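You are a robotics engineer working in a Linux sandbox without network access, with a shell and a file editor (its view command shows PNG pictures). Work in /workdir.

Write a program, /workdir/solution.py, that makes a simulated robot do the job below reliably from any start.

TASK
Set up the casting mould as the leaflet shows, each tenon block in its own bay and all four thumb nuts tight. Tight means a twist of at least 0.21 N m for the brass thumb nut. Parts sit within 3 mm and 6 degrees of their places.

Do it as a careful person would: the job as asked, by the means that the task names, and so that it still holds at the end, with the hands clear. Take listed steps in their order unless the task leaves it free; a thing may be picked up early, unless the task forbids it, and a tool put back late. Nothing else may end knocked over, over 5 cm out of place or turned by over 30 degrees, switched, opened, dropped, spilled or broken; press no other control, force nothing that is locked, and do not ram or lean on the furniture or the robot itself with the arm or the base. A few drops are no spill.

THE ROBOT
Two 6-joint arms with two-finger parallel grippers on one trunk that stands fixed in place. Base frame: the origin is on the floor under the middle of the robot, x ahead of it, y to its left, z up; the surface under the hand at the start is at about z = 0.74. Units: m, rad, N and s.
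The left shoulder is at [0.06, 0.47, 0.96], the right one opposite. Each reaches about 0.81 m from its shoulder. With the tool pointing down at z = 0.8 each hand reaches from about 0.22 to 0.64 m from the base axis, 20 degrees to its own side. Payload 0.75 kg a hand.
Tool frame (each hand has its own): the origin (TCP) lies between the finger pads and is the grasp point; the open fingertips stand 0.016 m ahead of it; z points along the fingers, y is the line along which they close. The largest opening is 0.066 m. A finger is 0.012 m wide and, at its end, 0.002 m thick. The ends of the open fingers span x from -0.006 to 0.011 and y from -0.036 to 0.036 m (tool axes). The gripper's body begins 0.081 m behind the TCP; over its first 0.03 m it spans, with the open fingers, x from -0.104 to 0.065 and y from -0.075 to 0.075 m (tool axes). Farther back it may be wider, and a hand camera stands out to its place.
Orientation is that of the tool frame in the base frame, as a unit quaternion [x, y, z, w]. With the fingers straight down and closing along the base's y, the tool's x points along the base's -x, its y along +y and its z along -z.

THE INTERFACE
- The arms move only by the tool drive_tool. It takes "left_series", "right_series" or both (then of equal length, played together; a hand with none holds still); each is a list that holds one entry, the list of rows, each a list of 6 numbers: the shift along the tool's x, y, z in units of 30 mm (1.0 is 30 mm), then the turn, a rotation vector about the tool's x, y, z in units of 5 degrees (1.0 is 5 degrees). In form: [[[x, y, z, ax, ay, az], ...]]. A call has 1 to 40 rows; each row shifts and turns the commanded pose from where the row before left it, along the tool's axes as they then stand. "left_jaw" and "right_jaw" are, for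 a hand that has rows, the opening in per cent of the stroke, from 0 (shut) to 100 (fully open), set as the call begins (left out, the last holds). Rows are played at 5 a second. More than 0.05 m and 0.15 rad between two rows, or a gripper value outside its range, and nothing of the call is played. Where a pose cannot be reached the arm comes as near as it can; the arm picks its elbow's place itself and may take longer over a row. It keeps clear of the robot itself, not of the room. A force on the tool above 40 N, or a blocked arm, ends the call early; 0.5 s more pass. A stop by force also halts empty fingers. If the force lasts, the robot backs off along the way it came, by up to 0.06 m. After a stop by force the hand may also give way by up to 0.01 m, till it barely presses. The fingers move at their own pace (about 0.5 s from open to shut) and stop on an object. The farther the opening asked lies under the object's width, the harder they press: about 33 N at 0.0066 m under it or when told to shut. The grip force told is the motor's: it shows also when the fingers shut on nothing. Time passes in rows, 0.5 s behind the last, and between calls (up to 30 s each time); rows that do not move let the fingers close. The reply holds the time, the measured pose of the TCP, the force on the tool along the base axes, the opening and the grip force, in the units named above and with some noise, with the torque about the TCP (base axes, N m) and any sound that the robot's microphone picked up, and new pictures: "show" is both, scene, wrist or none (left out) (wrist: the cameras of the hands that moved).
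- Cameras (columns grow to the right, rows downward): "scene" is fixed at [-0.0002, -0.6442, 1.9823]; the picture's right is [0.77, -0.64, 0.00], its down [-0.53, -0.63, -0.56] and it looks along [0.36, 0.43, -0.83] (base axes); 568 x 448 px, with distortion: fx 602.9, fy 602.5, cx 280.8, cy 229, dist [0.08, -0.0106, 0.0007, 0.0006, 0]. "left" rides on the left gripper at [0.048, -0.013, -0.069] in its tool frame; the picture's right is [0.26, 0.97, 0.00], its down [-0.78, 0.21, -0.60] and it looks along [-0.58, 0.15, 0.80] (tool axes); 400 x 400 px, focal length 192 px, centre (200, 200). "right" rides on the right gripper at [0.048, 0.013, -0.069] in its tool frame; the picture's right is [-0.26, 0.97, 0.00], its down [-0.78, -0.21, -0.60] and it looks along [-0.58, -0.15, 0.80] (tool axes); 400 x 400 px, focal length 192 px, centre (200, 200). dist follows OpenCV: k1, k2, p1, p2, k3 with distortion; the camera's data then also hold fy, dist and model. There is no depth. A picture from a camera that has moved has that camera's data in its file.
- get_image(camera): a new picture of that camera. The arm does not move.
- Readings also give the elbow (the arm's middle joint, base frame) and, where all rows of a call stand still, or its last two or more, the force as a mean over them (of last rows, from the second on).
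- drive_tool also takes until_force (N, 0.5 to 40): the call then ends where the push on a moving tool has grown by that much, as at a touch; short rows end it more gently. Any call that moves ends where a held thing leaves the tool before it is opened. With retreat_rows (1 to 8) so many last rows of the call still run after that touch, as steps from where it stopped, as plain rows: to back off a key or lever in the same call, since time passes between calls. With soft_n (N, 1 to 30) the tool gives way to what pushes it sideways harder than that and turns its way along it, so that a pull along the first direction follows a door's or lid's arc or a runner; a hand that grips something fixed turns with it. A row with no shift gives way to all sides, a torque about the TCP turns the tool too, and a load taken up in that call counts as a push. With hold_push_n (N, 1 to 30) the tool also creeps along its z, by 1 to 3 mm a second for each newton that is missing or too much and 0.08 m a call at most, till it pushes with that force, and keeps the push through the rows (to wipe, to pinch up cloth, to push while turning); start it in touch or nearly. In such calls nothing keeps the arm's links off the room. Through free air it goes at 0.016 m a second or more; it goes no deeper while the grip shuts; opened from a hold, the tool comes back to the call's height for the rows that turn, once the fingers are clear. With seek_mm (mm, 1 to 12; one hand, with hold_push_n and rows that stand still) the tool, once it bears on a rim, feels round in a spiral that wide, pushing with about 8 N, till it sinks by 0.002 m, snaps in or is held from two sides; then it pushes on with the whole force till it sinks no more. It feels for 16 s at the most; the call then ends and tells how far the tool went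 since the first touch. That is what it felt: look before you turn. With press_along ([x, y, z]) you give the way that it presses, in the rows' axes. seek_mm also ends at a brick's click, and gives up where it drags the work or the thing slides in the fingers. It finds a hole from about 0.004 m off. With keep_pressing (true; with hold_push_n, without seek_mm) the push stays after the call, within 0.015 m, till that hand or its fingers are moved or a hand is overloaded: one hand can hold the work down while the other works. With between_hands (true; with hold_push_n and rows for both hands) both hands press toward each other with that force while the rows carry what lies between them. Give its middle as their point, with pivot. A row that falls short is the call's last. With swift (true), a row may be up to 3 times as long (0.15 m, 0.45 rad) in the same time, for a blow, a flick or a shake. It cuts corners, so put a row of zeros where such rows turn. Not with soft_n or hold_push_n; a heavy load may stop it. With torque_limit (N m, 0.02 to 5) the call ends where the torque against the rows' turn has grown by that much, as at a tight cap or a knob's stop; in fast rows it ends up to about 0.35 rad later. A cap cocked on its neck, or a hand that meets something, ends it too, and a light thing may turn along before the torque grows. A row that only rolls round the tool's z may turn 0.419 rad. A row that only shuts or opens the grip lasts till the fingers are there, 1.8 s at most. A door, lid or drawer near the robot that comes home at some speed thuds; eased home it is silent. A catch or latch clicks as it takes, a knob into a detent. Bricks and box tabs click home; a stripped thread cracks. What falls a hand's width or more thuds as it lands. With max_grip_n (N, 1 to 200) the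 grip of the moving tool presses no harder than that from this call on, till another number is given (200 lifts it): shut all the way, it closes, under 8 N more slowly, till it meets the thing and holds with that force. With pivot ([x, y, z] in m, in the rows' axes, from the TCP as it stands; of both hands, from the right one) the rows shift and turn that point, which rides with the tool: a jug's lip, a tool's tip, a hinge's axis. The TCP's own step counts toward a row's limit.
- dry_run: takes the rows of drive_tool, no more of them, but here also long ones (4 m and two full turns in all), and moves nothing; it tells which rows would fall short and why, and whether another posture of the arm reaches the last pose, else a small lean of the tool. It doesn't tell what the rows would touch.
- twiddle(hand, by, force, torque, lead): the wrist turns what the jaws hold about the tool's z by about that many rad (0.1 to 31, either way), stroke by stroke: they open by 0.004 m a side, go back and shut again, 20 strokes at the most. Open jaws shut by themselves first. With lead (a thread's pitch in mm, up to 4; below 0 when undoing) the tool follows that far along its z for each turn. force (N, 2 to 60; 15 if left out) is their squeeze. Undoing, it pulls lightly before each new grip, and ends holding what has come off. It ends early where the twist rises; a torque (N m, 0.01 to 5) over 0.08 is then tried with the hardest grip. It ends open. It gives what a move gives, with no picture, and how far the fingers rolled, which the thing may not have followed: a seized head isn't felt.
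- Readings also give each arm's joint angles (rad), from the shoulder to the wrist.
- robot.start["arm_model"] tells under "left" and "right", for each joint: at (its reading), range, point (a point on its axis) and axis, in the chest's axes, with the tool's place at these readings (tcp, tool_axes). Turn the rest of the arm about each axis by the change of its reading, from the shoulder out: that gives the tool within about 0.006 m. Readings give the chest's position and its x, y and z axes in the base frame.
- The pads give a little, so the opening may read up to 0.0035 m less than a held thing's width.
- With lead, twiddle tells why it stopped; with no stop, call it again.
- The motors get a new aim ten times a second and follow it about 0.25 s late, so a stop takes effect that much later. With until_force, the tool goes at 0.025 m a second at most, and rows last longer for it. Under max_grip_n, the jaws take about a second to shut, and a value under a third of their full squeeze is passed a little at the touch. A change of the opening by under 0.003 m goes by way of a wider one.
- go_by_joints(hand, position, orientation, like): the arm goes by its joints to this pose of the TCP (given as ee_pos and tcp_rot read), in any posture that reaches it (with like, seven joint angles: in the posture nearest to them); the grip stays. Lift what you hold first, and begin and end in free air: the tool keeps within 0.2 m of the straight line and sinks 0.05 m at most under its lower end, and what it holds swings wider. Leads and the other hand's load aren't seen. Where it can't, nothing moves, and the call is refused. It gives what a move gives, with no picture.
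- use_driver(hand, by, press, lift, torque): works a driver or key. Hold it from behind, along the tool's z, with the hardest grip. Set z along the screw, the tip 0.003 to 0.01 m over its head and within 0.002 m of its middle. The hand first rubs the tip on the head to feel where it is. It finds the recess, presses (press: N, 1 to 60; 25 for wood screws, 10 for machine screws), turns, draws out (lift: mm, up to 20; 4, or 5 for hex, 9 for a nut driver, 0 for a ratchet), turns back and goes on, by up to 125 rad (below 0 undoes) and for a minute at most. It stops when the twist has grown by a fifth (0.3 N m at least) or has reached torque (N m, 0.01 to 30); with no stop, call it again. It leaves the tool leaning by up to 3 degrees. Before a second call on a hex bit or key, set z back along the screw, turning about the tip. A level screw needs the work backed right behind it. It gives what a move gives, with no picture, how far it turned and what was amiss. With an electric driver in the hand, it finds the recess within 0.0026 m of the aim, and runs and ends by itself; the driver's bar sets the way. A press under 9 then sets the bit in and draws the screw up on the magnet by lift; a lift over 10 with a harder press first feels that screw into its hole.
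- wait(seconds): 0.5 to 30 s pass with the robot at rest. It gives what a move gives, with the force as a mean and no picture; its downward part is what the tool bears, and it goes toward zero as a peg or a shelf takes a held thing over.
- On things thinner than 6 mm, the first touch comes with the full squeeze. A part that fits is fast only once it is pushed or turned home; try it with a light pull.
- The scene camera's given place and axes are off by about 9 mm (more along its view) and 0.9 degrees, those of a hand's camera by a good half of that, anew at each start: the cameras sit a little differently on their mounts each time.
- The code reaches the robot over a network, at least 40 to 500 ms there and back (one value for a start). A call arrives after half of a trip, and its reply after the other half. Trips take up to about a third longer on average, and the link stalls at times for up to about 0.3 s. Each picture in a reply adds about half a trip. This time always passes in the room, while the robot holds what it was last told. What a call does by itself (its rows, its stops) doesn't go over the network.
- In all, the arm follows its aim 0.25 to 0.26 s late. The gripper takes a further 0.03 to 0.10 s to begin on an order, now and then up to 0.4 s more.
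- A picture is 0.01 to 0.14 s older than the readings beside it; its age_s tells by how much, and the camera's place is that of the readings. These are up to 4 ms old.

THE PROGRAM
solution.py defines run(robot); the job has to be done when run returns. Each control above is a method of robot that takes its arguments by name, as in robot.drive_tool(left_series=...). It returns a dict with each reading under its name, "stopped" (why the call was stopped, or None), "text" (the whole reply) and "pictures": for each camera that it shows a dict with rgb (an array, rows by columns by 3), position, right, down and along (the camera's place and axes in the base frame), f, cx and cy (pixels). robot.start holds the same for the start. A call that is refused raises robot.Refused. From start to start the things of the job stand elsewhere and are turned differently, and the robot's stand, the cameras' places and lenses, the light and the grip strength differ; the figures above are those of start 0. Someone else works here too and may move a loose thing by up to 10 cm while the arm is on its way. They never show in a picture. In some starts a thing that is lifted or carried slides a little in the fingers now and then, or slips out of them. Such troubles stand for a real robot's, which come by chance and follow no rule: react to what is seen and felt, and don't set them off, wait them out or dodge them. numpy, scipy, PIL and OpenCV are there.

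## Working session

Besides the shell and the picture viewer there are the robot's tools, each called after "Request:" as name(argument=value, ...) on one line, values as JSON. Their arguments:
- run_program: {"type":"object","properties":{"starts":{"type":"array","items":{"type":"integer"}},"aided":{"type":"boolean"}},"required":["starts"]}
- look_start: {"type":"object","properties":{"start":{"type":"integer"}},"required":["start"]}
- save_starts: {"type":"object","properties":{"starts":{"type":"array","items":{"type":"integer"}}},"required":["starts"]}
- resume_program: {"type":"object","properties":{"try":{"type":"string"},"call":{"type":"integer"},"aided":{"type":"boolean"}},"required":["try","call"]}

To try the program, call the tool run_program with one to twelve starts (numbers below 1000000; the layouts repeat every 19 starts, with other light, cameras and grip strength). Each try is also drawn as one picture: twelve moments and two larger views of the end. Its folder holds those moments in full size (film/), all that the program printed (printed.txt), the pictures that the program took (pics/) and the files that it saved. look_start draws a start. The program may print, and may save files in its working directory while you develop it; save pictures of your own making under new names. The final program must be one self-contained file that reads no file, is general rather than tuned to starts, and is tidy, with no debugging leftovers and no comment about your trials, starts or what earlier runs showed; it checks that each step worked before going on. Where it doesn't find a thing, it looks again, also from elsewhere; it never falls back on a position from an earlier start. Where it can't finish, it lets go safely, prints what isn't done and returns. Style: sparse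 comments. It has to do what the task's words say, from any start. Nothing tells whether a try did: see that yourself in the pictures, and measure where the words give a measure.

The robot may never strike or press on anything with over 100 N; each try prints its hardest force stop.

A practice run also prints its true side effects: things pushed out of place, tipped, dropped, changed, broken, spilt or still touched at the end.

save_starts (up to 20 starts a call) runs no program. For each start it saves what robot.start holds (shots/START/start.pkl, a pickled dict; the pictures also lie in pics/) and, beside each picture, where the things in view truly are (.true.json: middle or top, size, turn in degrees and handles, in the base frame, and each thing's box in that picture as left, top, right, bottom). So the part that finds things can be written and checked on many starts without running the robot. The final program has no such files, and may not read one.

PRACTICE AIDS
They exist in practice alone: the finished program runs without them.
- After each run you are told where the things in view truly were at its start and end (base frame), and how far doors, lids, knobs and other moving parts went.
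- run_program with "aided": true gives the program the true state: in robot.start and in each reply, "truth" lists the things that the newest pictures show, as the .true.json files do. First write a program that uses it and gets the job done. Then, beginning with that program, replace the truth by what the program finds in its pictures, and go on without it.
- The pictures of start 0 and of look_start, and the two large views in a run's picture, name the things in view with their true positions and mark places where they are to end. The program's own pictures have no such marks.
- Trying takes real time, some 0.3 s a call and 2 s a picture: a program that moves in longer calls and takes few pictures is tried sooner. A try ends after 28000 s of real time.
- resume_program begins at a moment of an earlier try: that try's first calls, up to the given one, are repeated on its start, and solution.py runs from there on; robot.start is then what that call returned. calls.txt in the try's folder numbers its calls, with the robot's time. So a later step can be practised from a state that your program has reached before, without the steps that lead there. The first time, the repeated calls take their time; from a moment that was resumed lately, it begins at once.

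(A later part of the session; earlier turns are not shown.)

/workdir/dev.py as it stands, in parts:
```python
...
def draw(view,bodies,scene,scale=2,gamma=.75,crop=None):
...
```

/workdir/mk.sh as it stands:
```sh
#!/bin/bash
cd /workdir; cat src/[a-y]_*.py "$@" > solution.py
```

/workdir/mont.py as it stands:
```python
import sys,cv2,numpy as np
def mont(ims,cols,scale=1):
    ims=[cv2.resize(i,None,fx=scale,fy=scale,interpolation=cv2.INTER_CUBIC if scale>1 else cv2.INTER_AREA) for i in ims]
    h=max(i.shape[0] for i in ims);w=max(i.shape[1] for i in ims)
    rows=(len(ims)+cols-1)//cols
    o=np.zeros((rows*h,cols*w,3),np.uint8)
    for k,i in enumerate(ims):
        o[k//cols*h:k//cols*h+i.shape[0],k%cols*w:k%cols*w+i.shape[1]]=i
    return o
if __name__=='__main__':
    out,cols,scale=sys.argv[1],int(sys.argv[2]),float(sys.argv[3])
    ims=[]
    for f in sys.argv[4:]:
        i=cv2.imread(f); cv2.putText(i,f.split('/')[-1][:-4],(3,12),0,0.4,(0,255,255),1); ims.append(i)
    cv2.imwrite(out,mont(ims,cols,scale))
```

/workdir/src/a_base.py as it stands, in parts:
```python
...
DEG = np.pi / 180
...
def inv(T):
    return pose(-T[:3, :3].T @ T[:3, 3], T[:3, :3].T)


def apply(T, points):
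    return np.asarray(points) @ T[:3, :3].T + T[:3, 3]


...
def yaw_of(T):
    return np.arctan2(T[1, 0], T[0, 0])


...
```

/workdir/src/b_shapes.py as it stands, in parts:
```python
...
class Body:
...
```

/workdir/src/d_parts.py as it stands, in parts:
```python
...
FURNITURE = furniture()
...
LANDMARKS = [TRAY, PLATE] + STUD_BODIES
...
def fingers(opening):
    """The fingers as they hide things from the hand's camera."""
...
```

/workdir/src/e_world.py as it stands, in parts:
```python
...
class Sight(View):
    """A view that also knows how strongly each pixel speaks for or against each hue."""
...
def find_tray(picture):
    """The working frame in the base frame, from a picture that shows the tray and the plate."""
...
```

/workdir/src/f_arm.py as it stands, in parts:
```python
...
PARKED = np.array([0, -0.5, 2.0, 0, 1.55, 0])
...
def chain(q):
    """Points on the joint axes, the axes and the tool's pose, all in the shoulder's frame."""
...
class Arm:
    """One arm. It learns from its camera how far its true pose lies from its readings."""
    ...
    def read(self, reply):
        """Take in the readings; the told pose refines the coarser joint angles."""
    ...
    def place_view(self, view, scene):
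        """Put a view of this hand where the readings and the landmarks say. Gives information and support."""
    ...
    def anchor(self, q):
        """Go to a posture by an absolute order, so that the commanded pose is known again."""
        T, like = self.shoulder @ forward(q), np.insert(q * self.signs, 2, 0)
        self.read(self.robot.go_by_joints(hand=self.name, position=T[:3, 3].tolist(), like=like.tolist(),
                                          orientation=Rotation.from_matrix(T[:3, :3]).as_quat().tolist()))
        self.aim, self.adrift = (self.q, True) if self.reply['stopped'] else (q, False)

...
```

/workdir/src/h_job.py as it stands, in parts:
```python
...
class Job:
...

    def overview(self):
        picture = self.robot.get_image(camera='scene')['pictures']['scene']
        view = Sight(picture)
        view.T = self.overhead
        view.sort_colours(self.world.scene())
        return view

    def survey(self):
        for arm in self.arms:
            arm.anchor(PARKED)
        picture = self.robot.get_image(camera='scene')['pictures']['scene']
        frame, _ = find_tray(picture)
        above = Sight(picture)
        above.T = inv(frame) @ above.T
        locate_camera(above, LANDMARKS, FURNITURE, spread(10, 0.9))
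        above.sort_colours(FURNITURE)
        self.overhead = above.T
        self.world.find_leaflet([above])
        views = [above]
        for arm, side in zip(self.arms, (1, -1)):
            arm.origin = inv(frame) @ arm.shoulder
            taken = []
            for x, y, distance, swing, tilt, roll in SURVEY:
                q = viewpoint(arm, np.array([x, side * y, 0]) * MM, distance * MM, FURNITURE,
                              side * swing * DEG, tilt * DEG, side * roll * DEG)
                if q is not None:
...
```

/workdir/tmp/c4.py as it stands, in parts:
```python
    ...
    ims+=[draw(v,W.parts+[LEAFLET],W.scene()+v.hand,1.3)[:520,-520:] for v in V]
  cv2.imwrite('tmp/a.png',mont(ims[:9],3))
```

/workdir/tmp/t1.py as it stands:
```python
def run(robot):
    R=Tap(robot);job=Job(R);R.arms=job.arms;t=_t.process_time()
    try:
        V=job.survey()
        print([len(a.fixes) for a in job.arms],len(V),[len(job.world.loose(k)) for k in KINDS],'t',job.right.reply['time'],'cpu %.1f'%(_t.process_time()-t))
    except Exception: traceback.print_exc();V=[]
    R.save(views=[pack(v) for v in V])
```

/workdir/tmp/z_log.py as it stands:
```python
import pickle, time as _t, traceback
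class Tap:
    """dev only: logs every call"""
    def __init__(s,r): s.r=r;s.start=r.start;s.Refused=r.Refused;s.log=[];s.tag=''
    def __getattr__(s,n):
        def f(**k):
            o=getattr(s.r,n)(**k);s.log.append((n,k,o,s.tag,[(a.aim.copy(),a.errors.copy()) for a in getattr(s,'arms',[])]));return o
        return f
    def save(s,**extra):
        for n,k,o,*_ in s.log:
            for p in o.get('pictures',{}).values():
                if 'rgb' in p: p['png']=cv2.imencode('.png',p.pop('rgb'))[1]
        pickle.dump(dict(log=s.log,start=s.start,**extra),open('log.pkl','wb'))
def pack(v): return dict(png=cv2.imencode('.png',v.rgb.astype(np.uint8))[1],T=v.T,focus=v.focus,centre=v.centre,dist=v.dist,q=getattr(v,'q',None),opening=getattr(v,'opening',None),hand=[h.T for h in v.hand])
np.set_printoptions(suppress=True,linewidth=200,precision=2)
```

Request:
run_program(starts=[0,2,4])

```text
start 0: the program ran to its end; ended at 44 s after 20 calls; force stops 0; side effects: none; picture: runs/010_start0/film.png
truly, at the start (base frame, m): red tenon block middle [0.364, -0.402, 0.756], turned -94.0 degrees; green tenon block middle [0.306, -0.285, 0.756], turned -5.0 degrees; blue tenon block middle [0.551, -0.379, 0.762], turned -38.0 degrees; yellow end wall middle [0.691, 0.346, 0.763], turned -97.0 degrees; yellow end wall middle [0.628, 0.277, 0.775], turned -90.0 degrees; white bay wall middle [0.397, 0.277, 0.773], turned -90.0 degrees; white bay wall middle [0.442, 0.277, 0.773], turned -90.0 degrees; white bay wall middle [0.487, 0.277, 0.773], turned -90.0 degrees; white bay wall middle [0.532, 0.277, 0.773], turned -90.0 degrees; aluminium clamp bar middle [0.51, -0.127, 0.768], turned -90.0 degrees; aluminium clamp bar middle [0.51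, -0.183, 0.768], turned -90.0 degrees; thick red washer middle [0.54, -0.438, 0.744], turned -108.0 degrees; thick red washer middle [0.581, -0.305, 0.756], turned -110.0 degrees; thick red washer middle [0.729, -0.251, 0.744], turned -62.0 degrees; thick red washer middle [0.754, -0.343, 0.744], turned -60.0 degrees; brass thumb nut middle [0.686, -0.32, 0.748], turned -171.0 degrees
truly, at the end (base frame, m): red tenon block middle [0.364, -0.402, 0.756], turned -94.0 degrees; green tenon block middle [0.306, -0.285, 0.756], turned -5.0 degrees; blue tenon block middle [0.551, -0.379, 0.762], turned -38.0 degrees; yellow end wall middle [0.691, 0.346, 0.763], turned -97.0 degrees; yellow end wall middle [0.628, 0.277, 0.775], turned -90.0 degrees; white bay wall middle [0.397, 0.277, 0.773], turned -90.0 degrees; white bay wall middle [0.442, 0.277, 0.773], turned -90.0 degrees; white bay wall middle [0.487, 0.277, 0.773], turned -90.0 degrees; white bay wall middle [0.532, 0.277, 0.773], turned -90.0 degrees; aluminium clamp bar middle [0.51, -0.127, 0.768], turned -90.0 degrees; aluminium clamp bar middle [0.51, -0.183, 0.768], turned -90.0 degrees; thick red washer middle [0.54, -0.438, 0.744], turned -108.0 degrees; thick red washer middle [0.581, -0.305, 0.756], turned -110.0 degrees; thick red washer middle [0.729, -0.251, 0.744], turned -62.0 degrees; thick red washer middle [0.754, -0.343, 0.744], turned -60.0 degrees; brass thumb nut middle [0.686, -0.32, 0.748], turned -171.0 degrees
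[8, 8] 17 [1, 1, 1, 2, 4, 2, 4, 4] t 44.1 cpu 7.0

start 2: the program ran to its end; ended at 41 s after 20 calls; force stops 0; side effects: none; picture: runs/010_start2/film.png
truly, at the start (base frame, m): red tenon block middle [0.401, -0.195, 0.768], turned 93.0 degrees; green tenon block middle [0.46, -0.172, 0.768], turned -60.0 degrees; blue tenon block middle [0.701, -0.173, 0.756], turned -110.0 degrees; yellow end wall middle [0.581, 0.377, 0.775], turned -90.0 degrees; yellow end wall middle [0.629, 0.462, 0.775], turned -91.0 degrees; white bay wall middle [0.397, 0.377, 0.773], turned -90.0 degrees; white bay wall middle [0.442, 0.377, 0.773], turned -90.0 degrees; white bay wall middle [0.487, 0.377, 0.773], turned -90.0 degrees; white bay wall middle [0.532, 0.377, 0.773], turned -90.0 degrees; aluminium clamp bar middle [0.51, -0.027, 0.768], turned -90.0 degrees; aluminium clamp bar middle [0.562, -0.277, 0.746], turned 88.0 degrees; thick red washer middle [0.327, -0.14, 0.744], turned 8.0 degrees; thick red washer middle [0.539, -0.065, 0.756], turned -102.0 degrees; thick red washer middle [0.417, -0.097, 0.756], turned -11.0 degrees; thick red washer middle [0.564, -0.188, 0.756], turned -40.0 degrees; brass thumb nut middle [0.359, -0.024, 0.751], turned 128.0 degrees
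truly, at the end (base frame, m): red tenon block middle [0.401, -0.195, 0.768], turned 93.0 degrees; green tenon block middle [0.46, -0.172, 0.768], turned -60.0 degrees; blue tenon block middle [0.701, -0.173, 0.756], turned -110.0 degrees; yellow end wall middle [0.581, 0.377, 0.775], turned -90.0 degrees; yellow end wall middle [0.629, 0.462, 0.775], turned -91.0 degrees; white bay wall middle [0.397, 0.377, 0.773], turned -90.0 degrees; white bay wall middle [0.442, 0.377, 0.773], turned -90.0 degrees; white bay wall middle [0.487, 0.377, 0.773], turned -90.0 degrees; white bay wall middle [0.532, 0.377, 0.773], turned -90.0 degrees; aluminium clamp bar middle [0.51, -0.027, 0.768], turned -90.0 degrees; aluminium clamp bar middle [0.562, -0.277, 0.746], turned 88.0 degrees; thick red washer middle [0.327, -0.14, 0.744], turned 8.0 degrees; thick red washer middle [0.539, -0.065, 0.756], turned -102.0 degrees; thick red washer middle [0.417, -0.097, 0.756], turned -11.0 degrees; thick red washer middle [0.564, -0.188, 0.756], turned -40.0 degrees; brass thumb nut middle [0.359, -0.024, 0.751], turned 128.0 degrees
[8, 8] 17 [0, 1, 1, 2, 4, 2, 5, 4] t 41.4 cpu 9.8

start 4: the program ran to its end; ended at 21 s after 10 calls; force stops 0; side effects: none; picture: runs/010_start4/film.png
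truly, at the start (base frame, m): red tenon block middle [0.35, -0.262, 0.756], turned 158.0 degrees; green tenon block middle [0.425, -0.238, 0.768], turned -82.0 degrees; blue tenon block middle [0.561, -0.252, 0.768], turned -113.0 degrees; yellow end wall middle [0.631, 0.277, 0.775], turned -90.0 degrees; yellow end wall middle [0.678, 0.277, 0.775], turned -90.0 degrees; white bay wall middle [0.447, 0.277, 0.773], turned -90.0 degrees; white bay wall middle [0.492, 0.277, 0.773], turned -90.0 degrees; white bay wall middle [0.537, 0.277, 0.773], turned -90.0 degrees; white bay wall middle [0.582, 0.277, 0.773], turned -90.0 degrees; aluminium clamp bar middle [0.56, -0.127, 0.768], turned -90.0 degrees; aluminium clamp bar middle [0.665, -0.415, 0.746], turned -85.0 degrees; thick red washer middle [0.411, -0.355, 0.75], turned -130.0 degrees; thick red washer middle [0.326, -0.162, 0.744], turned 98.0 degrees; thick red washer middle [0.534, -0.173, 0.756], turned -130.0 degrees; thick red washer middle [0.337, 0.018, 0.744], turned 109.0 degrees; brass thumb nut middle [0.734, -0.262, 0.748], turned -41.0 degrees
truly, at the end (base frame, m): red tenon block middle [0.35, -0.262, 0.756], turned 158.0 degrees; green tenon block middle [0.425, -0.238, 0.768], turned -82.0 degrees; blue tenon block middle [0.561, -0.252, 0.768], turned -113.0 degrees; yellow end wall middle [0.631, 0.277, 0.775], turned -90.0 degrees; yellow end wall middle [0.678, 0.277, 0.775], turned -90.0 degrees; white bay wall middle [0.447, 0.277, 0.773], turned -90.0 degrees; white bay wall middle [0.492, 0.277, 0.773], turned -90.0 degrees; white bay wall middle [0.537, 0.277, 0.773], turned -90.0 degrees; white bay wall middle [0.582, 0.277, 0.773], turned -90.0 degrees; aluminium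 clamp bar middle [0.56, -0.127, 0.768], turned -90.0 degrees; aluminium clamp bar middle [0.665, -0.415, 0.746], turned -85.0 degrees; thick red washer middle [0.411, -0.355, 0.75], turned -130.0 degrees; thick red washer middle [0.326, -0.162, 0.744], turned 98.0 degrees; thick red washer middle [0.534, -0.173, 0.756], turned -130.0 degrees; thick red washer middle [0.337, 0.018, 0.744], turned 109.0 degrees; brass thumb nut middle [0.734, -0.262, 0.748], turned -41.0 degrees
Traceback (most recent call last):
  File "solution.py", line 1367, in run
    V=job.survey()
  File "solution.py", line 1333, in survey
    raise Trouble(f'the {arm.name} camera does not find the tray')
<run_path>.Trouble: the left camera does not find the tray
```

```bash
cd /workdir && export OPENBLAS_NUM_THREADS=1 && cat > tmp/rp.py <<'E'
import sys;sys.path.insert(0,'/workdir/tmp')
from c4 import *
def load(d):
    D=pickle.load(open(f'/workdir/runs/{d}/log.pkl','rb'))
    for e in D['log']:
        for p in e[2].get('pictures',{}).values():
            if 'png' in p: p['rgb']=cv2.imdecode(p.pop('png'),1)
    return D
class Replay:
    class Refused(Exception): pass
    def __init__(s,D): s.log=D['log'];s.start=D['start'];s.i=0
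    def __getattr__(s,n):
        def f(**k):
            e=s.log[s.i];s.i+=1
            assert e[0]==n,(s.i,e[0],n)
            return e[2]
        return f
def unpack(d):
    v=Sight(dict(rgb=cv2.imdecode(d['png'],1),f=d['focus'][0],fy=d['focus'][1],cx=d['centre'][0]+.5,cy=d['centre'][1]+.5,dist=d['dist'],right=[1,0,0],down=[0,1,0],along=[0,0,1],position=[0,0,0]))
    v.T=d['T'];v.q=d['q'];v.opening=d['opening'];v.hand=[Body(fingers(d['opening']),d['hand'][0])] if d['hand'] else []
    return v
E
cat > tmp/d1.py <<'E'
from rp import *
D=load('010_start4');job=Job(Replay(D))
for n,k,o,*_ in D['log']: print(n,o.get('time'),o.get('stopped'),o.get('text','')[:150].replace('\n',' '))
orig=Arm.calibrate
def cal(s,views):
    global VV;VV=views
    print([round(s.place_view(v,FURNITURE)[1],2) for v in views]);r=orig(s,views);print(r,s.errors);return r
Arm.calibrate=cal
try: job.survey()
except Trouble as e: print(e)
print(job.left.origin)
cv2.imwrite('tmp/a.png',mont([draw(v,LANDMARKS,FURNITURE+v.hand,1) for v in VV],4))
E
python3 tmp/d1.py
```

```text
go_by_joints 2.0 None time: 2.0 left_ee_pos: [0.2864, 0.4696, 1.0704] left_tcp_rot: [-0.001, 0.999, 0.0, 0.035] left_wrist_force: [7.6, -1.4, 5.8] left_torque: [-0.04, 0.35
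go_by_joints 4.0 None time: 4.0 left_ee_pos: [0.2863, 0.4696, 1.0701] left_tcp_rot: [-0.001, 0.999, 0.0, 0.034] left_wrist_force: [6.1, -0.1, 4.7] left_torque: [0.0, 0.36, 
get_image None None taken
drive_tool 7.0 None time: 7.0 left_ee_pos: [0.4771, 0.3196, 0.9619] left_tcp_rot: [0.156, 0.988, 0.002, -0.011] left_wrist_force: [-11.3, 3.7, -1.3] left_torque: [0.16, 0
drive_tool 9.2 None time: 9.2 left_ee_pos: [0.6201, 0.3358, 0.9309] left_tcp_rot: [-0.172, 0.972, -0.054, 0.152] left_wrist_force: [-14.2, 4.6, -0.7] left_torque: [0.0, 0
drive_tool 11.6 None time: 11.6 left_ee_pos: [0.7013, 0.2466, 0.8706] left_tcp_rot: [0.145, 0.934, -0.05, 0.323] left_wrist_force: [-16.4, 6.1, 2.3] left_torque: [0.06, 0.
drive_tool 14.5 None time: 14.5 left_ee_pos: [0.6377, 0.248, 0.902] left_tcp_rot: [0.607, 0.777, -0.055, 0.158] left_wrist_force: [-10.2, 3.4, -0.9] left_torque: [-0.07, -
drive_tool 17.2 None time: 17.2 left_ee_pos: [0.5221, 0.0601, 0.9174] left_tcp_rot: [0.178, 0.972, -0.112, 0.102] left_wrist_force: [-2.2, 1.7, -4.9] left_torque: [-0.29, 
drive_tool 19.3 None time: 19.3 left_ee_pos: [0.5022, 0.0493, 0.8898] left_tcp_rot: [0.42, 0.893, 0.047, 0.153] left_wrist_force: [9.2, -11.0, 2.1] left_torque: [0.16, 0.3
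drive_tool 21.4 None time: 21.4 left_ee_pos: [0.4167, 0.097, 0.9469] left_tcp_rot: [0.245, 0.969, 0.009, -0.014] left_wrist_force: [14.6, -14.9, -0.5] left_torque: [-0.15,
[0.09, 0.08, 0.1, 0.06, 0.06, 0.07, 0.07]
0 [0. 0. 0. 0. 0. 0. 0. 0. 0. 0. 0. 0. 0. 0. 0. 0. 0. 0.]
the left camera does not find the tray
[[ 0.949 -0.316  0.    -0.683]
 [ 0.316  0.949  0.     0.295]
 [ 0.     0.     1.     0.208]
 [ 0.     0.     0.     1.   ]]
```

```bash
cd /workdir && export OPENBLAS_NUM_THREADS=1 && cat > tmp/d2.py <<'E'
from rp import *
ims=[]
for d in ('010_start4','010_start0','010_start2'):
    D=load(d);p=D['log'][2][2]['pictures']['scene'];f,fit=find_tray(p);print(f[:3,3],yaw_of(f)/DEG,fit)
    v=Sight(p);v.T=inv(f)@v.T;ims.append(draw(v,LANDMARKS,FURNITURE,1))
cv2.imwrite('tmp/a.png',mont(ims,3))
E
python3 tmp/d2.py
```

```text
[ 0.614 -0.026  0.752] -18.422188263261145 0.09113344569630749
[0.488 0.019 0.752] -0.06915863430897279 0.4822849156156682
[0.483 0.111 0.752] 1.3038354072085585 0.46041944569492355
```

View /workdir/tmp/a.png

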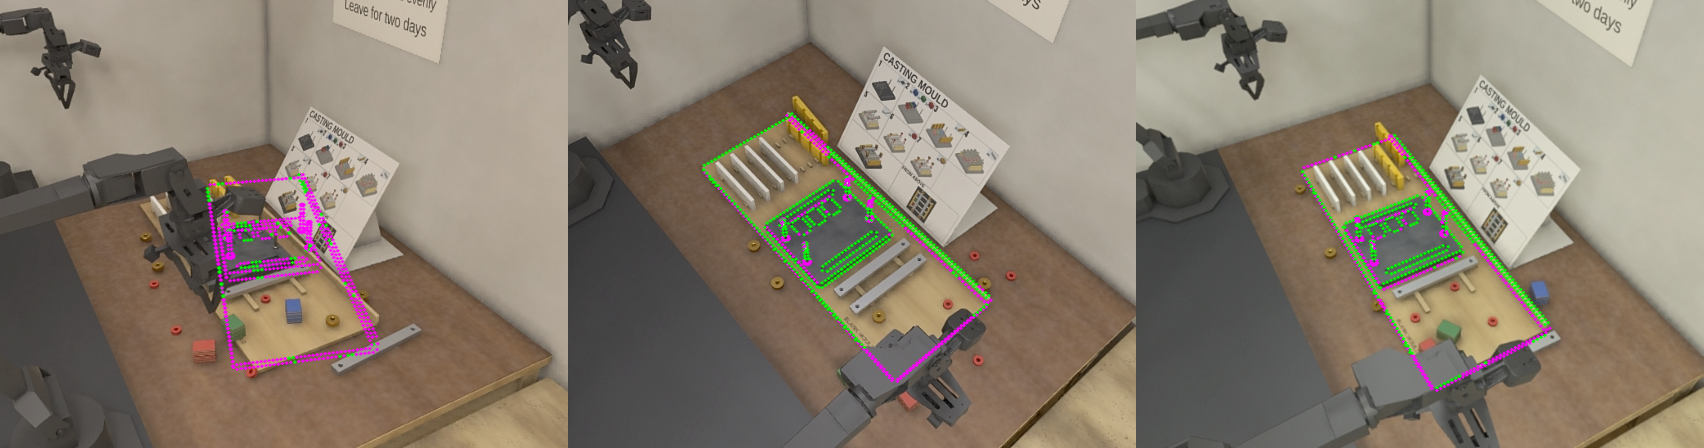

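```bash
cd /workdir && export OPENBLAS_NUM_THREADS=1 && cat > tmp/d3.py <<'E'
from rp import *
P=[]
for k in range(19):
    p=pickle.load(open(f'shots/{k}/start.pkl','rb'))['pictures']['scene'];P.append(p['position']);print(k,np.round(p['position'],2),np.round(p['along'],2),round(p['f']),p['rgb'].shape)
def shadow(q):
    pts,_,T=chain(np.array(q));pts=np.vstack([pts,apply(T,[[0,0,0],[-.1,0,-.13],[.06,0,-.08],[0,.07,-.09],[0,-.07,-.09]])])+[.06,-.47,.96]
    out=[]
    for e in np.array(P):
        s=e+(pts-e)*((.75-e[2])/(pts[:,2:]-e[2]));out.append(s)
    out=np.array(out);bad=(out[...,0]>.17)&(out[...,1]>-.58)
    return bad.any(1).sum(),T[:3,3]+[.06,-.47,.96],out[...,0].max(),
for q in ([0,-.5,2,0,1.55,0],[-1.2,-.5,2,0,1.55,0],[-1.57,-.5,2,0,1.55,0],[-1.57,-.2,2,0,1.35,0],[-1.57,.3,1.6,0,1.25,0],[-1.9,-.2,2,0,1.35,0],[-1.9,.3,1.6,0,1.25,0],[-1.2,.5,1.4,0,1.25,0]): print(q,shadow(q))
E
python3 tmp/d3.py; python3 - <<'E'
import cv2,sys
sys.path.insert(0,'/workdir')
from mont import mont
cv2.imwrite('/workdir/tmp/a.png',mont([cv2.imread(f'/workdir/shots/{k}/pics/000_scene.png') for k in range(19)],5,.62))
E
```

```text
0 [-0.   -0.64  1.98] [ 0.36  0.43 -0.83] 603 (448, 568, 3)
1 [-0.24 -0.76  1.82] [ 0.52  0.5  -0.69] 603 (448, 568, 3)
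2 [ 0.09 -0.74  1.83] [ 0.31  0.6  -0.74] 570 (448, 568, 3)
3 [ 0.16 -0.7   1.45] [ 0.34  0.68 -0.64] 482 (448, 568, 3)
4 [ 0.05 -1.15  1.6 ] [ 0.4   0.75 -0.53] 603 (448, 568, 3)
5 [-0.39 -0.91  1.97] [ 0.52  0.57 -0.64] 603 (448, 568, 3)
6 [ 0.16 -0.54  1.74] [ 0.32  0.45 -0.84] 434 (448, 568, 3)
7 [ 0.17 -0.78  1.96] [ 0.23  0.54 -0.81] 598 (448, 568, 3)
8 [ 0.04 -0.64  1.97] [ 0.34  0.43 -0.84] 582 (448, 568, 3)
9 [ 0.04 -0.74  1.87] [ 0.39  0.52 -0.76] 603 (448, 568, 3)
10 [ 0.05 -0.59  1.95] [ 0.34  0.44 -0.83] 591 (448, 568, 3)
11 [ 0.09 -0.63  1.94] [ 0.37  0.43 -0.82] 603 (448, 568, 3)
12 [ 0.15 -0.73  1.42] [ 0.35  0.72 -0.6 ] 487 (448, 568, 3)
13 [ 0.17 -0.36  1.64] [ 0.36  0.41 -0.84] 442 (448, 568, 3)
14 [ 0.09 -0.69  1.9 ] [ 0.34  0.5  -0.8 ] 599 (448, 568, 3)
15 [0.22 0.2  1.82] [ 0.22 -0.19 -0.96] 441 (448, 568, 3)
16 [0.23 0.47 1.67] [ 0.18 -0.45 -0.88] 465 (448, 568, 3)
17 [ 0.26 -0.82  1.38] [ 0.21  0.8  -0.56] 501 (448, 568, 3)
18 [-0.03 -0.64  1.93] [ 0.41  0.44 -0.8 ] 603 (448, 568, 3)
[0, -0.5, 2, 0, 1.55, 0] (np.int64(17), array([ 0.286, -0.47 ,  1.074]), np.float64(0.8810584756420339))
[-1.2, -0.5, 2, 0, 1.55, 0] (np.int64(5), array([ 0.142, -0.681,  1.074]), np.float64(0.5281565170470475))
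[-1.57, -0.5, 2, 0, 1.55, 0] (np.int64(3), array([ 0.06 , -0.696,  1.074]), np.float64(0.396802386085778))
[-1.57, -0.2, 2, 0, 1.35, 0] (np.int64(3), array([ 0.06 , -0.76 ,  0.998]), np.float64(0.3883761227123457))
[-1.57, 0.3, 1.6, 0, 1.25, 0] (np.int64(2), array([ 0.06 , -0.898,  0.932]), np.float64(0.3498253290377932))
[-1.9, -0.2, 2, 0, 1.35, 0] (np.int64(2), array([-0.034, -0.744,  0.998]), np.float64(0.3888223360455426))
[-1.9, 0.3, 1.6, 0, 1.25, 0] (np.int64(2), array([-0.078, -0.875,  0.932]), np.float64(0.27214124494991254))
[-1.2, 0.5, 1.4, 0, 1.25, 0] (np.int64(3), array([ 0.233, -0.916,  0.898]), np.float64(0.48174683435283006))
```

View /workdir/tmp/a.png

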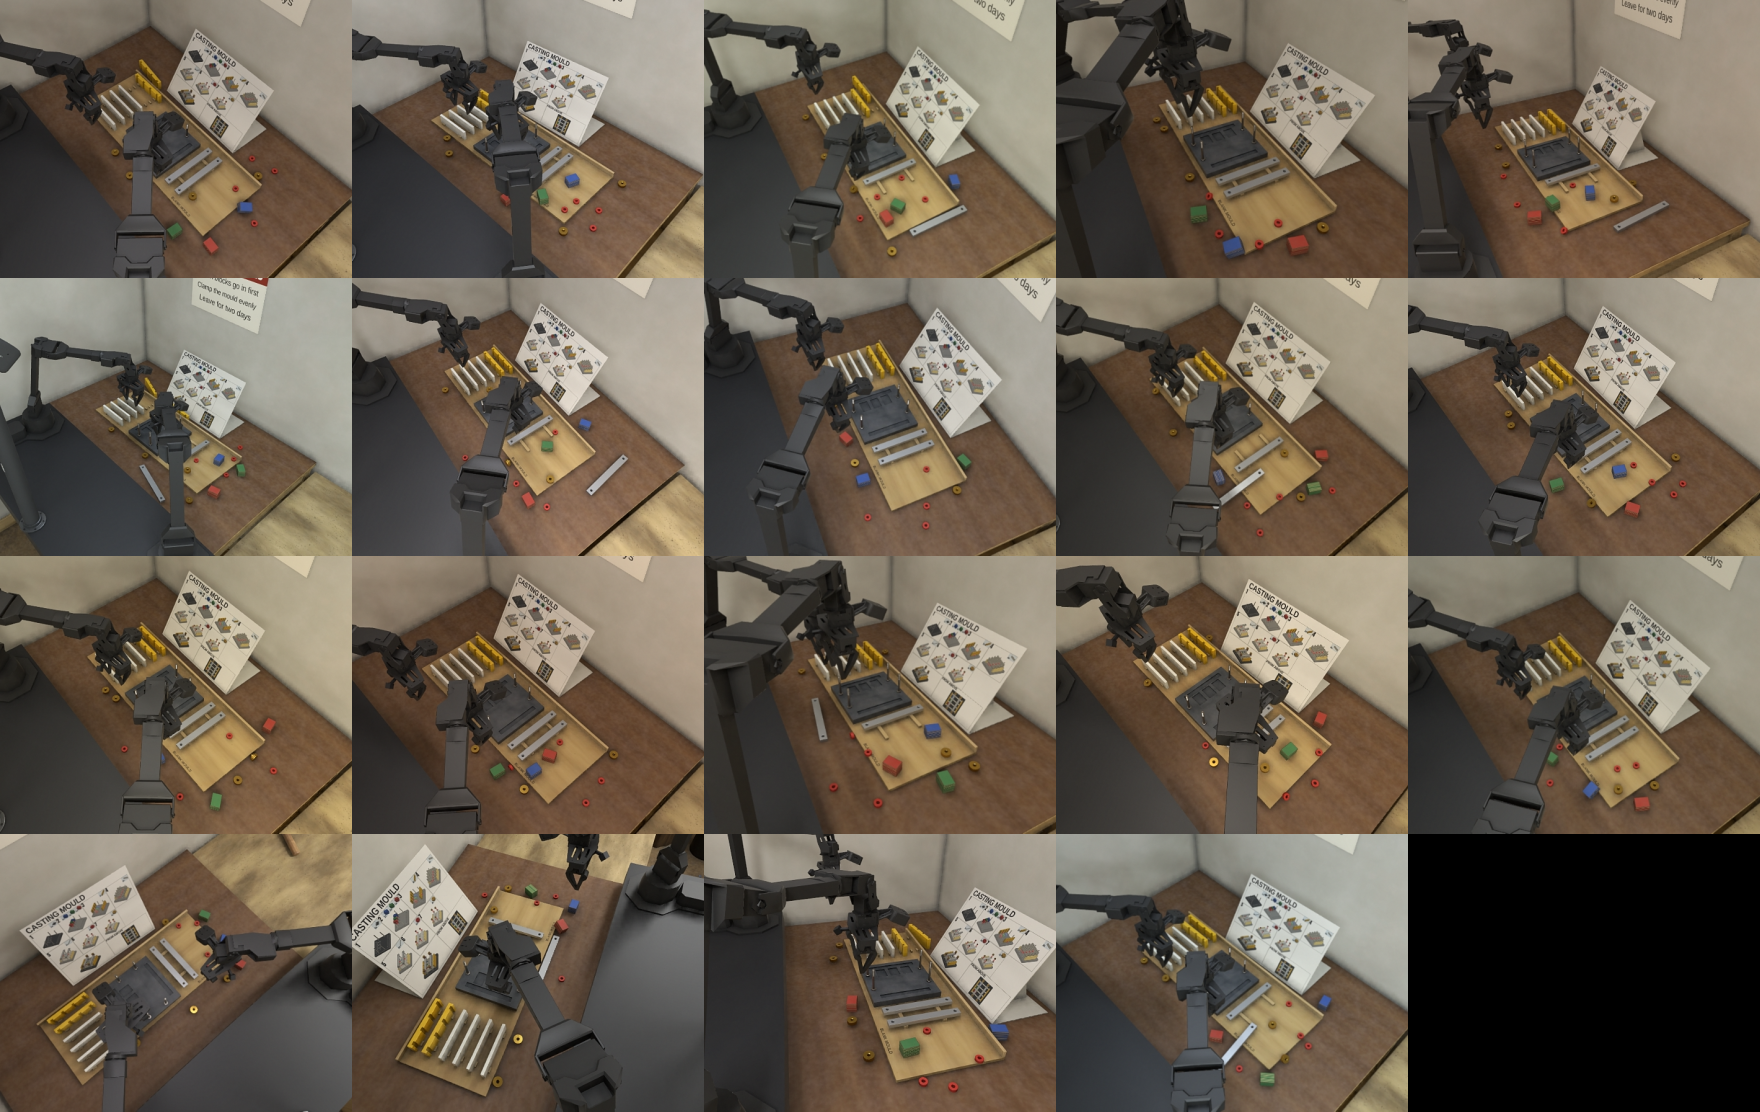

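```bash
cd /workdir && export OPENBLAS_NUM_THREADS=1 && python3 - <<'E'
import re
s=open('src/h_job.py').read()
a=s.index("    def overview(self):");b=s.index("        above = Sight(picture)")
s=s[:a]+'''    def overview(self):
        """The scene camera's picture, with what the dark arms hide now filled in from the first one."""
        first, picture = self.robot.start['pictures']['scene']['rgb'], self.robot.get_image(camera='scene')['pictures']['scene']
        lighter = cv2.blur(first.sum(2) / (picture['rgb'].sum(2) + 1.0), (3, 3)) > 1.1
        return {**picture, 'rgb': np.where(lighter[..., None], first, picture['rgb'])}

    def survey(self):
        for arm in self.arms:
            arm.anchor(PARKED)
        tries = [(*find_tray(picture), picture) for picture in (self.overview(), self.robot.start['pictures']['scene'])]
        frame, _, picture = tries[0] if tries[0][1] > 0.8 * tries[1][1] else tries[1]
'''+s[b:]
s=s.replace("        self.overhead = above.T\n","")
open('src/h_job.py','w').write(s)
E
./mk.sh tmp/z_log.py tmp/t1.py; cat > tmp/d4.py <<'E'
from rp import *
for d in ('010_start0','010_start2'):
    D=load(d);job=Job(Replay(D));L=D['log']
    for i in range(len(L)-1):
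        n,k,o,_,st=L[i]
        if n=='get_image': continue
        j=0 if 'left_series' in k or k.get('hand')=='left' else 1
        a=job.arms[j];a.read(o);aim=L[i+1][4][j][0];old=st[j][0]
        print(n[:2],j,((a.q-aim)*1e3).round().astype(int),np.sign(aim-old).astype(int),(aim-old).round(2),aim.round(1))
E
python3 tmp/d4.py
```

```text
go 0 [-3 13  0 -1  3  0] [ 1 -1  1  1 -1  1] [ 1.05 -0.73  0.73  0.   -0.1   1.05] [ 0.  -0.5  2.   0.   1.6  0. ]
go 1 [ 0 11  0 -1  2 -2] [-1 -1  1  1 -1 -1] [-0.87 -0.56  0.58  0.   -0.13 -0.87] [ 0.  -0.5  2.   0.   1.6  0. ]
dr 0 [ 3  1  1 -2  3  1] [-1  1  1  0 -1 -1] [-0.6   0.15  0.25  0.   -0.31 -0.06] [-0.6 -0.3  2.2  0.   1.2 -0.1]
dr 0 [ 1  3 16 -3  6  9] [ 1  1 -1  1 -1 -1] [ 0.37  0.3  -0.25  0.02 -0.22 -0.6 ] [-0.2 -0.1  2.   0.   1.  -0.7]
dr 0 [ 2  6 16  0  4 -1] [-1  1 -1 -1 -1  1] [-0.04  0.38 -0.41 -0.01 -0.14  0.61] [-0.3  0.3  1.6  0.   0.9 -0. ]
dr 0 [ 4 26  5  1 -4 -2] [-1 -1  1 -1  1  1] [-0.1  -0.04  0.05 -0.14  0.2   1.1 ] [-0.4  0.3  1.6 -0.1  1.1  1.1]
dr 0 [ 0  2 24 -3 -1  5] [-1  1 -1  1 -1 -1] [-0.49  0.19 -0.22  0.28 -0.16 -1.52] [-0.9  0.5  1.4  0.2  0.9 -0.5]
dr 0 [-4 29  4  6 -4  2] [ 1 -1  1 -1  1  1] [ 0.19 -0.15  0.14 -0.41  0.06  0.6 ] [-0.7  0.3  1.6 -0.2  1.   0.1]
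dr 0 [ 3  6 17 -4 -5  3] [-1  1 -1  1  1 -1] [-0.21  0.16 -0.22  0.36  0.18 -0.08] [-0.9  0.5  1.3  0.1  1.2  0.1]
dr 0 [ 2 28  2  3 -2  5] [-1 -1  1 -1  1 -1] [-0.16 -0.25  0.22 -0.11  0.17 -0.39] [-1.   0.2  1.6  0.   1.3 -0.3]
dr 0 [ 2 10  3 -1 -4  2] [ 1 -1  1  0  1  1] [ 1.05 -0.74  0.43  0.    0.22  0.32] [ 0.  -0.5  2.   0.   1.6  0. ]
dr 1 [-2  0  1 -2  4  4] [ 1  1  1  0 -1  1] [ 0.71  0.24  0.18  0.   -0.32  0.05] [ 0.7 -0.3  2.2  0.   1.2  0.1]
dr 1 [ 5  5 12  3  9  1] [-1  1 -1 -1 -1  1] [-0.39  0.24 -0.21 -0.02 -0.21  0.59] [ 0.3 -0.   2.  -0.   1.   0.6]
dr 1 [-4  6 17  0  4  3] [ 1  1 -1  1 -1 -1] [ 0.01  0.4  -0.44  0.01 -0.13 -0.61] [ 0.3  0.4  1.5 -0.   0.9  0. ]
dr 1 [-4 16  4 -4 -1  4] [ 1 -1  1  1  1 -1] [ 0.11 -0.01  0.01  0.13  0.21 -1.09] [ 0.4  0.4  1.5  0.1  1.1 -1. ]
dr 1 [ -2   6  19   9   1 -10] [ 1  1 -1 -1 -1  1] [ 0.45  0.23 -0.29 -0.27 -0.12  1.48] [ 0.9  0.6  1.3 -0.1  1.   0.4]
dr 1 [ 4 34  0 -6 -1  6] [-1 -1  1  1  1 -1] [-0.17 -0.15  0.16  0.39  0.04 -0.55] [ 0.7  0.4  1.4  0.2  1.  -0.1]
dr 1 [-2  6 15  3 -4 -1] [ 1  1 -1 -1  1  1] [ 0.2   0.18 -0.25 -0.34  0.21  0.04] [ 0.9  0.6  1.2 -0.1  1.2 -0.1]
go 0 [ -7  15  -2   0   5 -11] [ 1 -1  1 -1 -1  1] [ 0.68 -0.51  0.45 -0.   -0.05  0.68] [ 0.  -0.5  2.   0.   1.6  0. ]
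go 1 [ 6 12 -1 -3 -1  4] [-1 -1  1  1  1 -1] [-0.91 -0.79  0.63  0.    0.05 -0.9 ] [ 0.  -0.5  2.   0.   1.6  0. ]
dr 0 [3 5 0 0 6 4] [-1 -1  1  0 -1 -1] [-0.34 -0.01  0.37  0.   -0.27 -0.08] [-0.3 -0.5  2.4  0.   1.3 -0.1]
dr 0 [ 2 10 11 -3  3  8] [ 1  1 -1  1 -1 -1] [ 0.31  0.41 -0.32  0.03 -0.26 -0.58] [-0.  -0.1  2.   0.   1.  -0.7]
dr 0 [ 4  3 22 -1  3  1] [-1  1 -1 -1 -1  1] [-0.1   0.34 -0.34 -0.01 -0.18  0.61] [-0.1  0.2  1.7  0.   0.8 -0. ]
dr 0 [ 2 27 -2  1  1 -4] [-1 -1  1 -1  1  1] [-0.07 -0.1   0.14 -0.15  0.18  1.13] [-0.2  0.2  1.8 -0.1  1.   1.1]
dr 0 [ 8 14 10 -6  1 14] [-1  1 -1  1 -1 -1] [-0.57  0.15 -0.13  0.31 -0.2  -1.59] [-0.8  0.3  1.7  0.2  0.8 -0.5]
dr 0 [ 3 35 -7  2  0 -1] [ 1 -1  1 -1  1  1] [ 0.22 -0.16  0.13 -0.46  0.09  0.69] [-0.5  0.1  1.8 -0.3  0.9  0.2]
dr 0 [ 5 11 12 -6 -7  8] [-1  1 -1  1  1 -1] [-0.25  0.15 -0.17  0.39  0.14 -0.16] [-0.8  0.3  1.7  0.1  1.   0. ]
dr 0 [ 9 23  1 -1 -2 11] [-1 -1  1 -1  1 -1] [-0.17 -0.27  0.19 -0.12  0.22 -0.38] [-1.   0.   1.9  0.   1.3 -0.3]
dr 0 [-1 10  5 -1 -4  5] [ 1 -1  1  0  1  1] [ 0.96 -0.52  0.13  0.    0.3   0.34] [ 0.  -0.5  2.   0.   1.6  0. ]
dr 1 [-11  -2  19   1   4 -12] [ 1  1 -1  0 -1  1] [ 0.88  0.43 -0.03  0.   -0.32  0.04] [ 0.9 -0.1  2.   0.   1.2  0. ]
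dr 1 [ 2 -2 21  3  0 -8] [-1  1 -1 -1 -1  1] [-0.38  0.14 -0.12 -0.02 -0.19  0.59] [ 0.5  0.1  1.9 -0.   1.   0.6]
dr 1 [ 1  4 19  0  3  3] [-1  1 -1  1 -1 -1] [-0.03  0.42 -0.52  0.01 -0.07 -0.6 ] [ 0.5  0.5  1.3 -0.   1.   0. ]
dr 1 [-2  7 12 -1  3  0] [ 1  1 -1  1  1 -1] [ 0.13  0.05 -0.09  0.12  0.25 -1.05] [ 0.6  0.5  1.2  0.1  1.2 -1. ]
dr 1 [ 1  7  8  3 11 -3] [ 1  1 -1 -1 -1  1] [ 0.31  0.28 -0.41 -0.12 -0.07  1.04] [ 0.9  0.8  0.8 -0.   1.1  0. ]
dr 1 [ 3 36  4 -7 -4  6] [-1 -1  1  1  1 -1] [-0.07 -0.13  0.14  0.22  0.06 -0.08] [ 0.8  0.7  1.   0.2  1.2 -0.1]
dr 1 [ 0 22 -4  6  8 -4] [ 1  1  1 -1 -1  1] [ 0.25  0.01  0.1  -0.45 -0.1   0.08] [ 1.1  0.7  1.1 -0.2  1.1  0. ]
```

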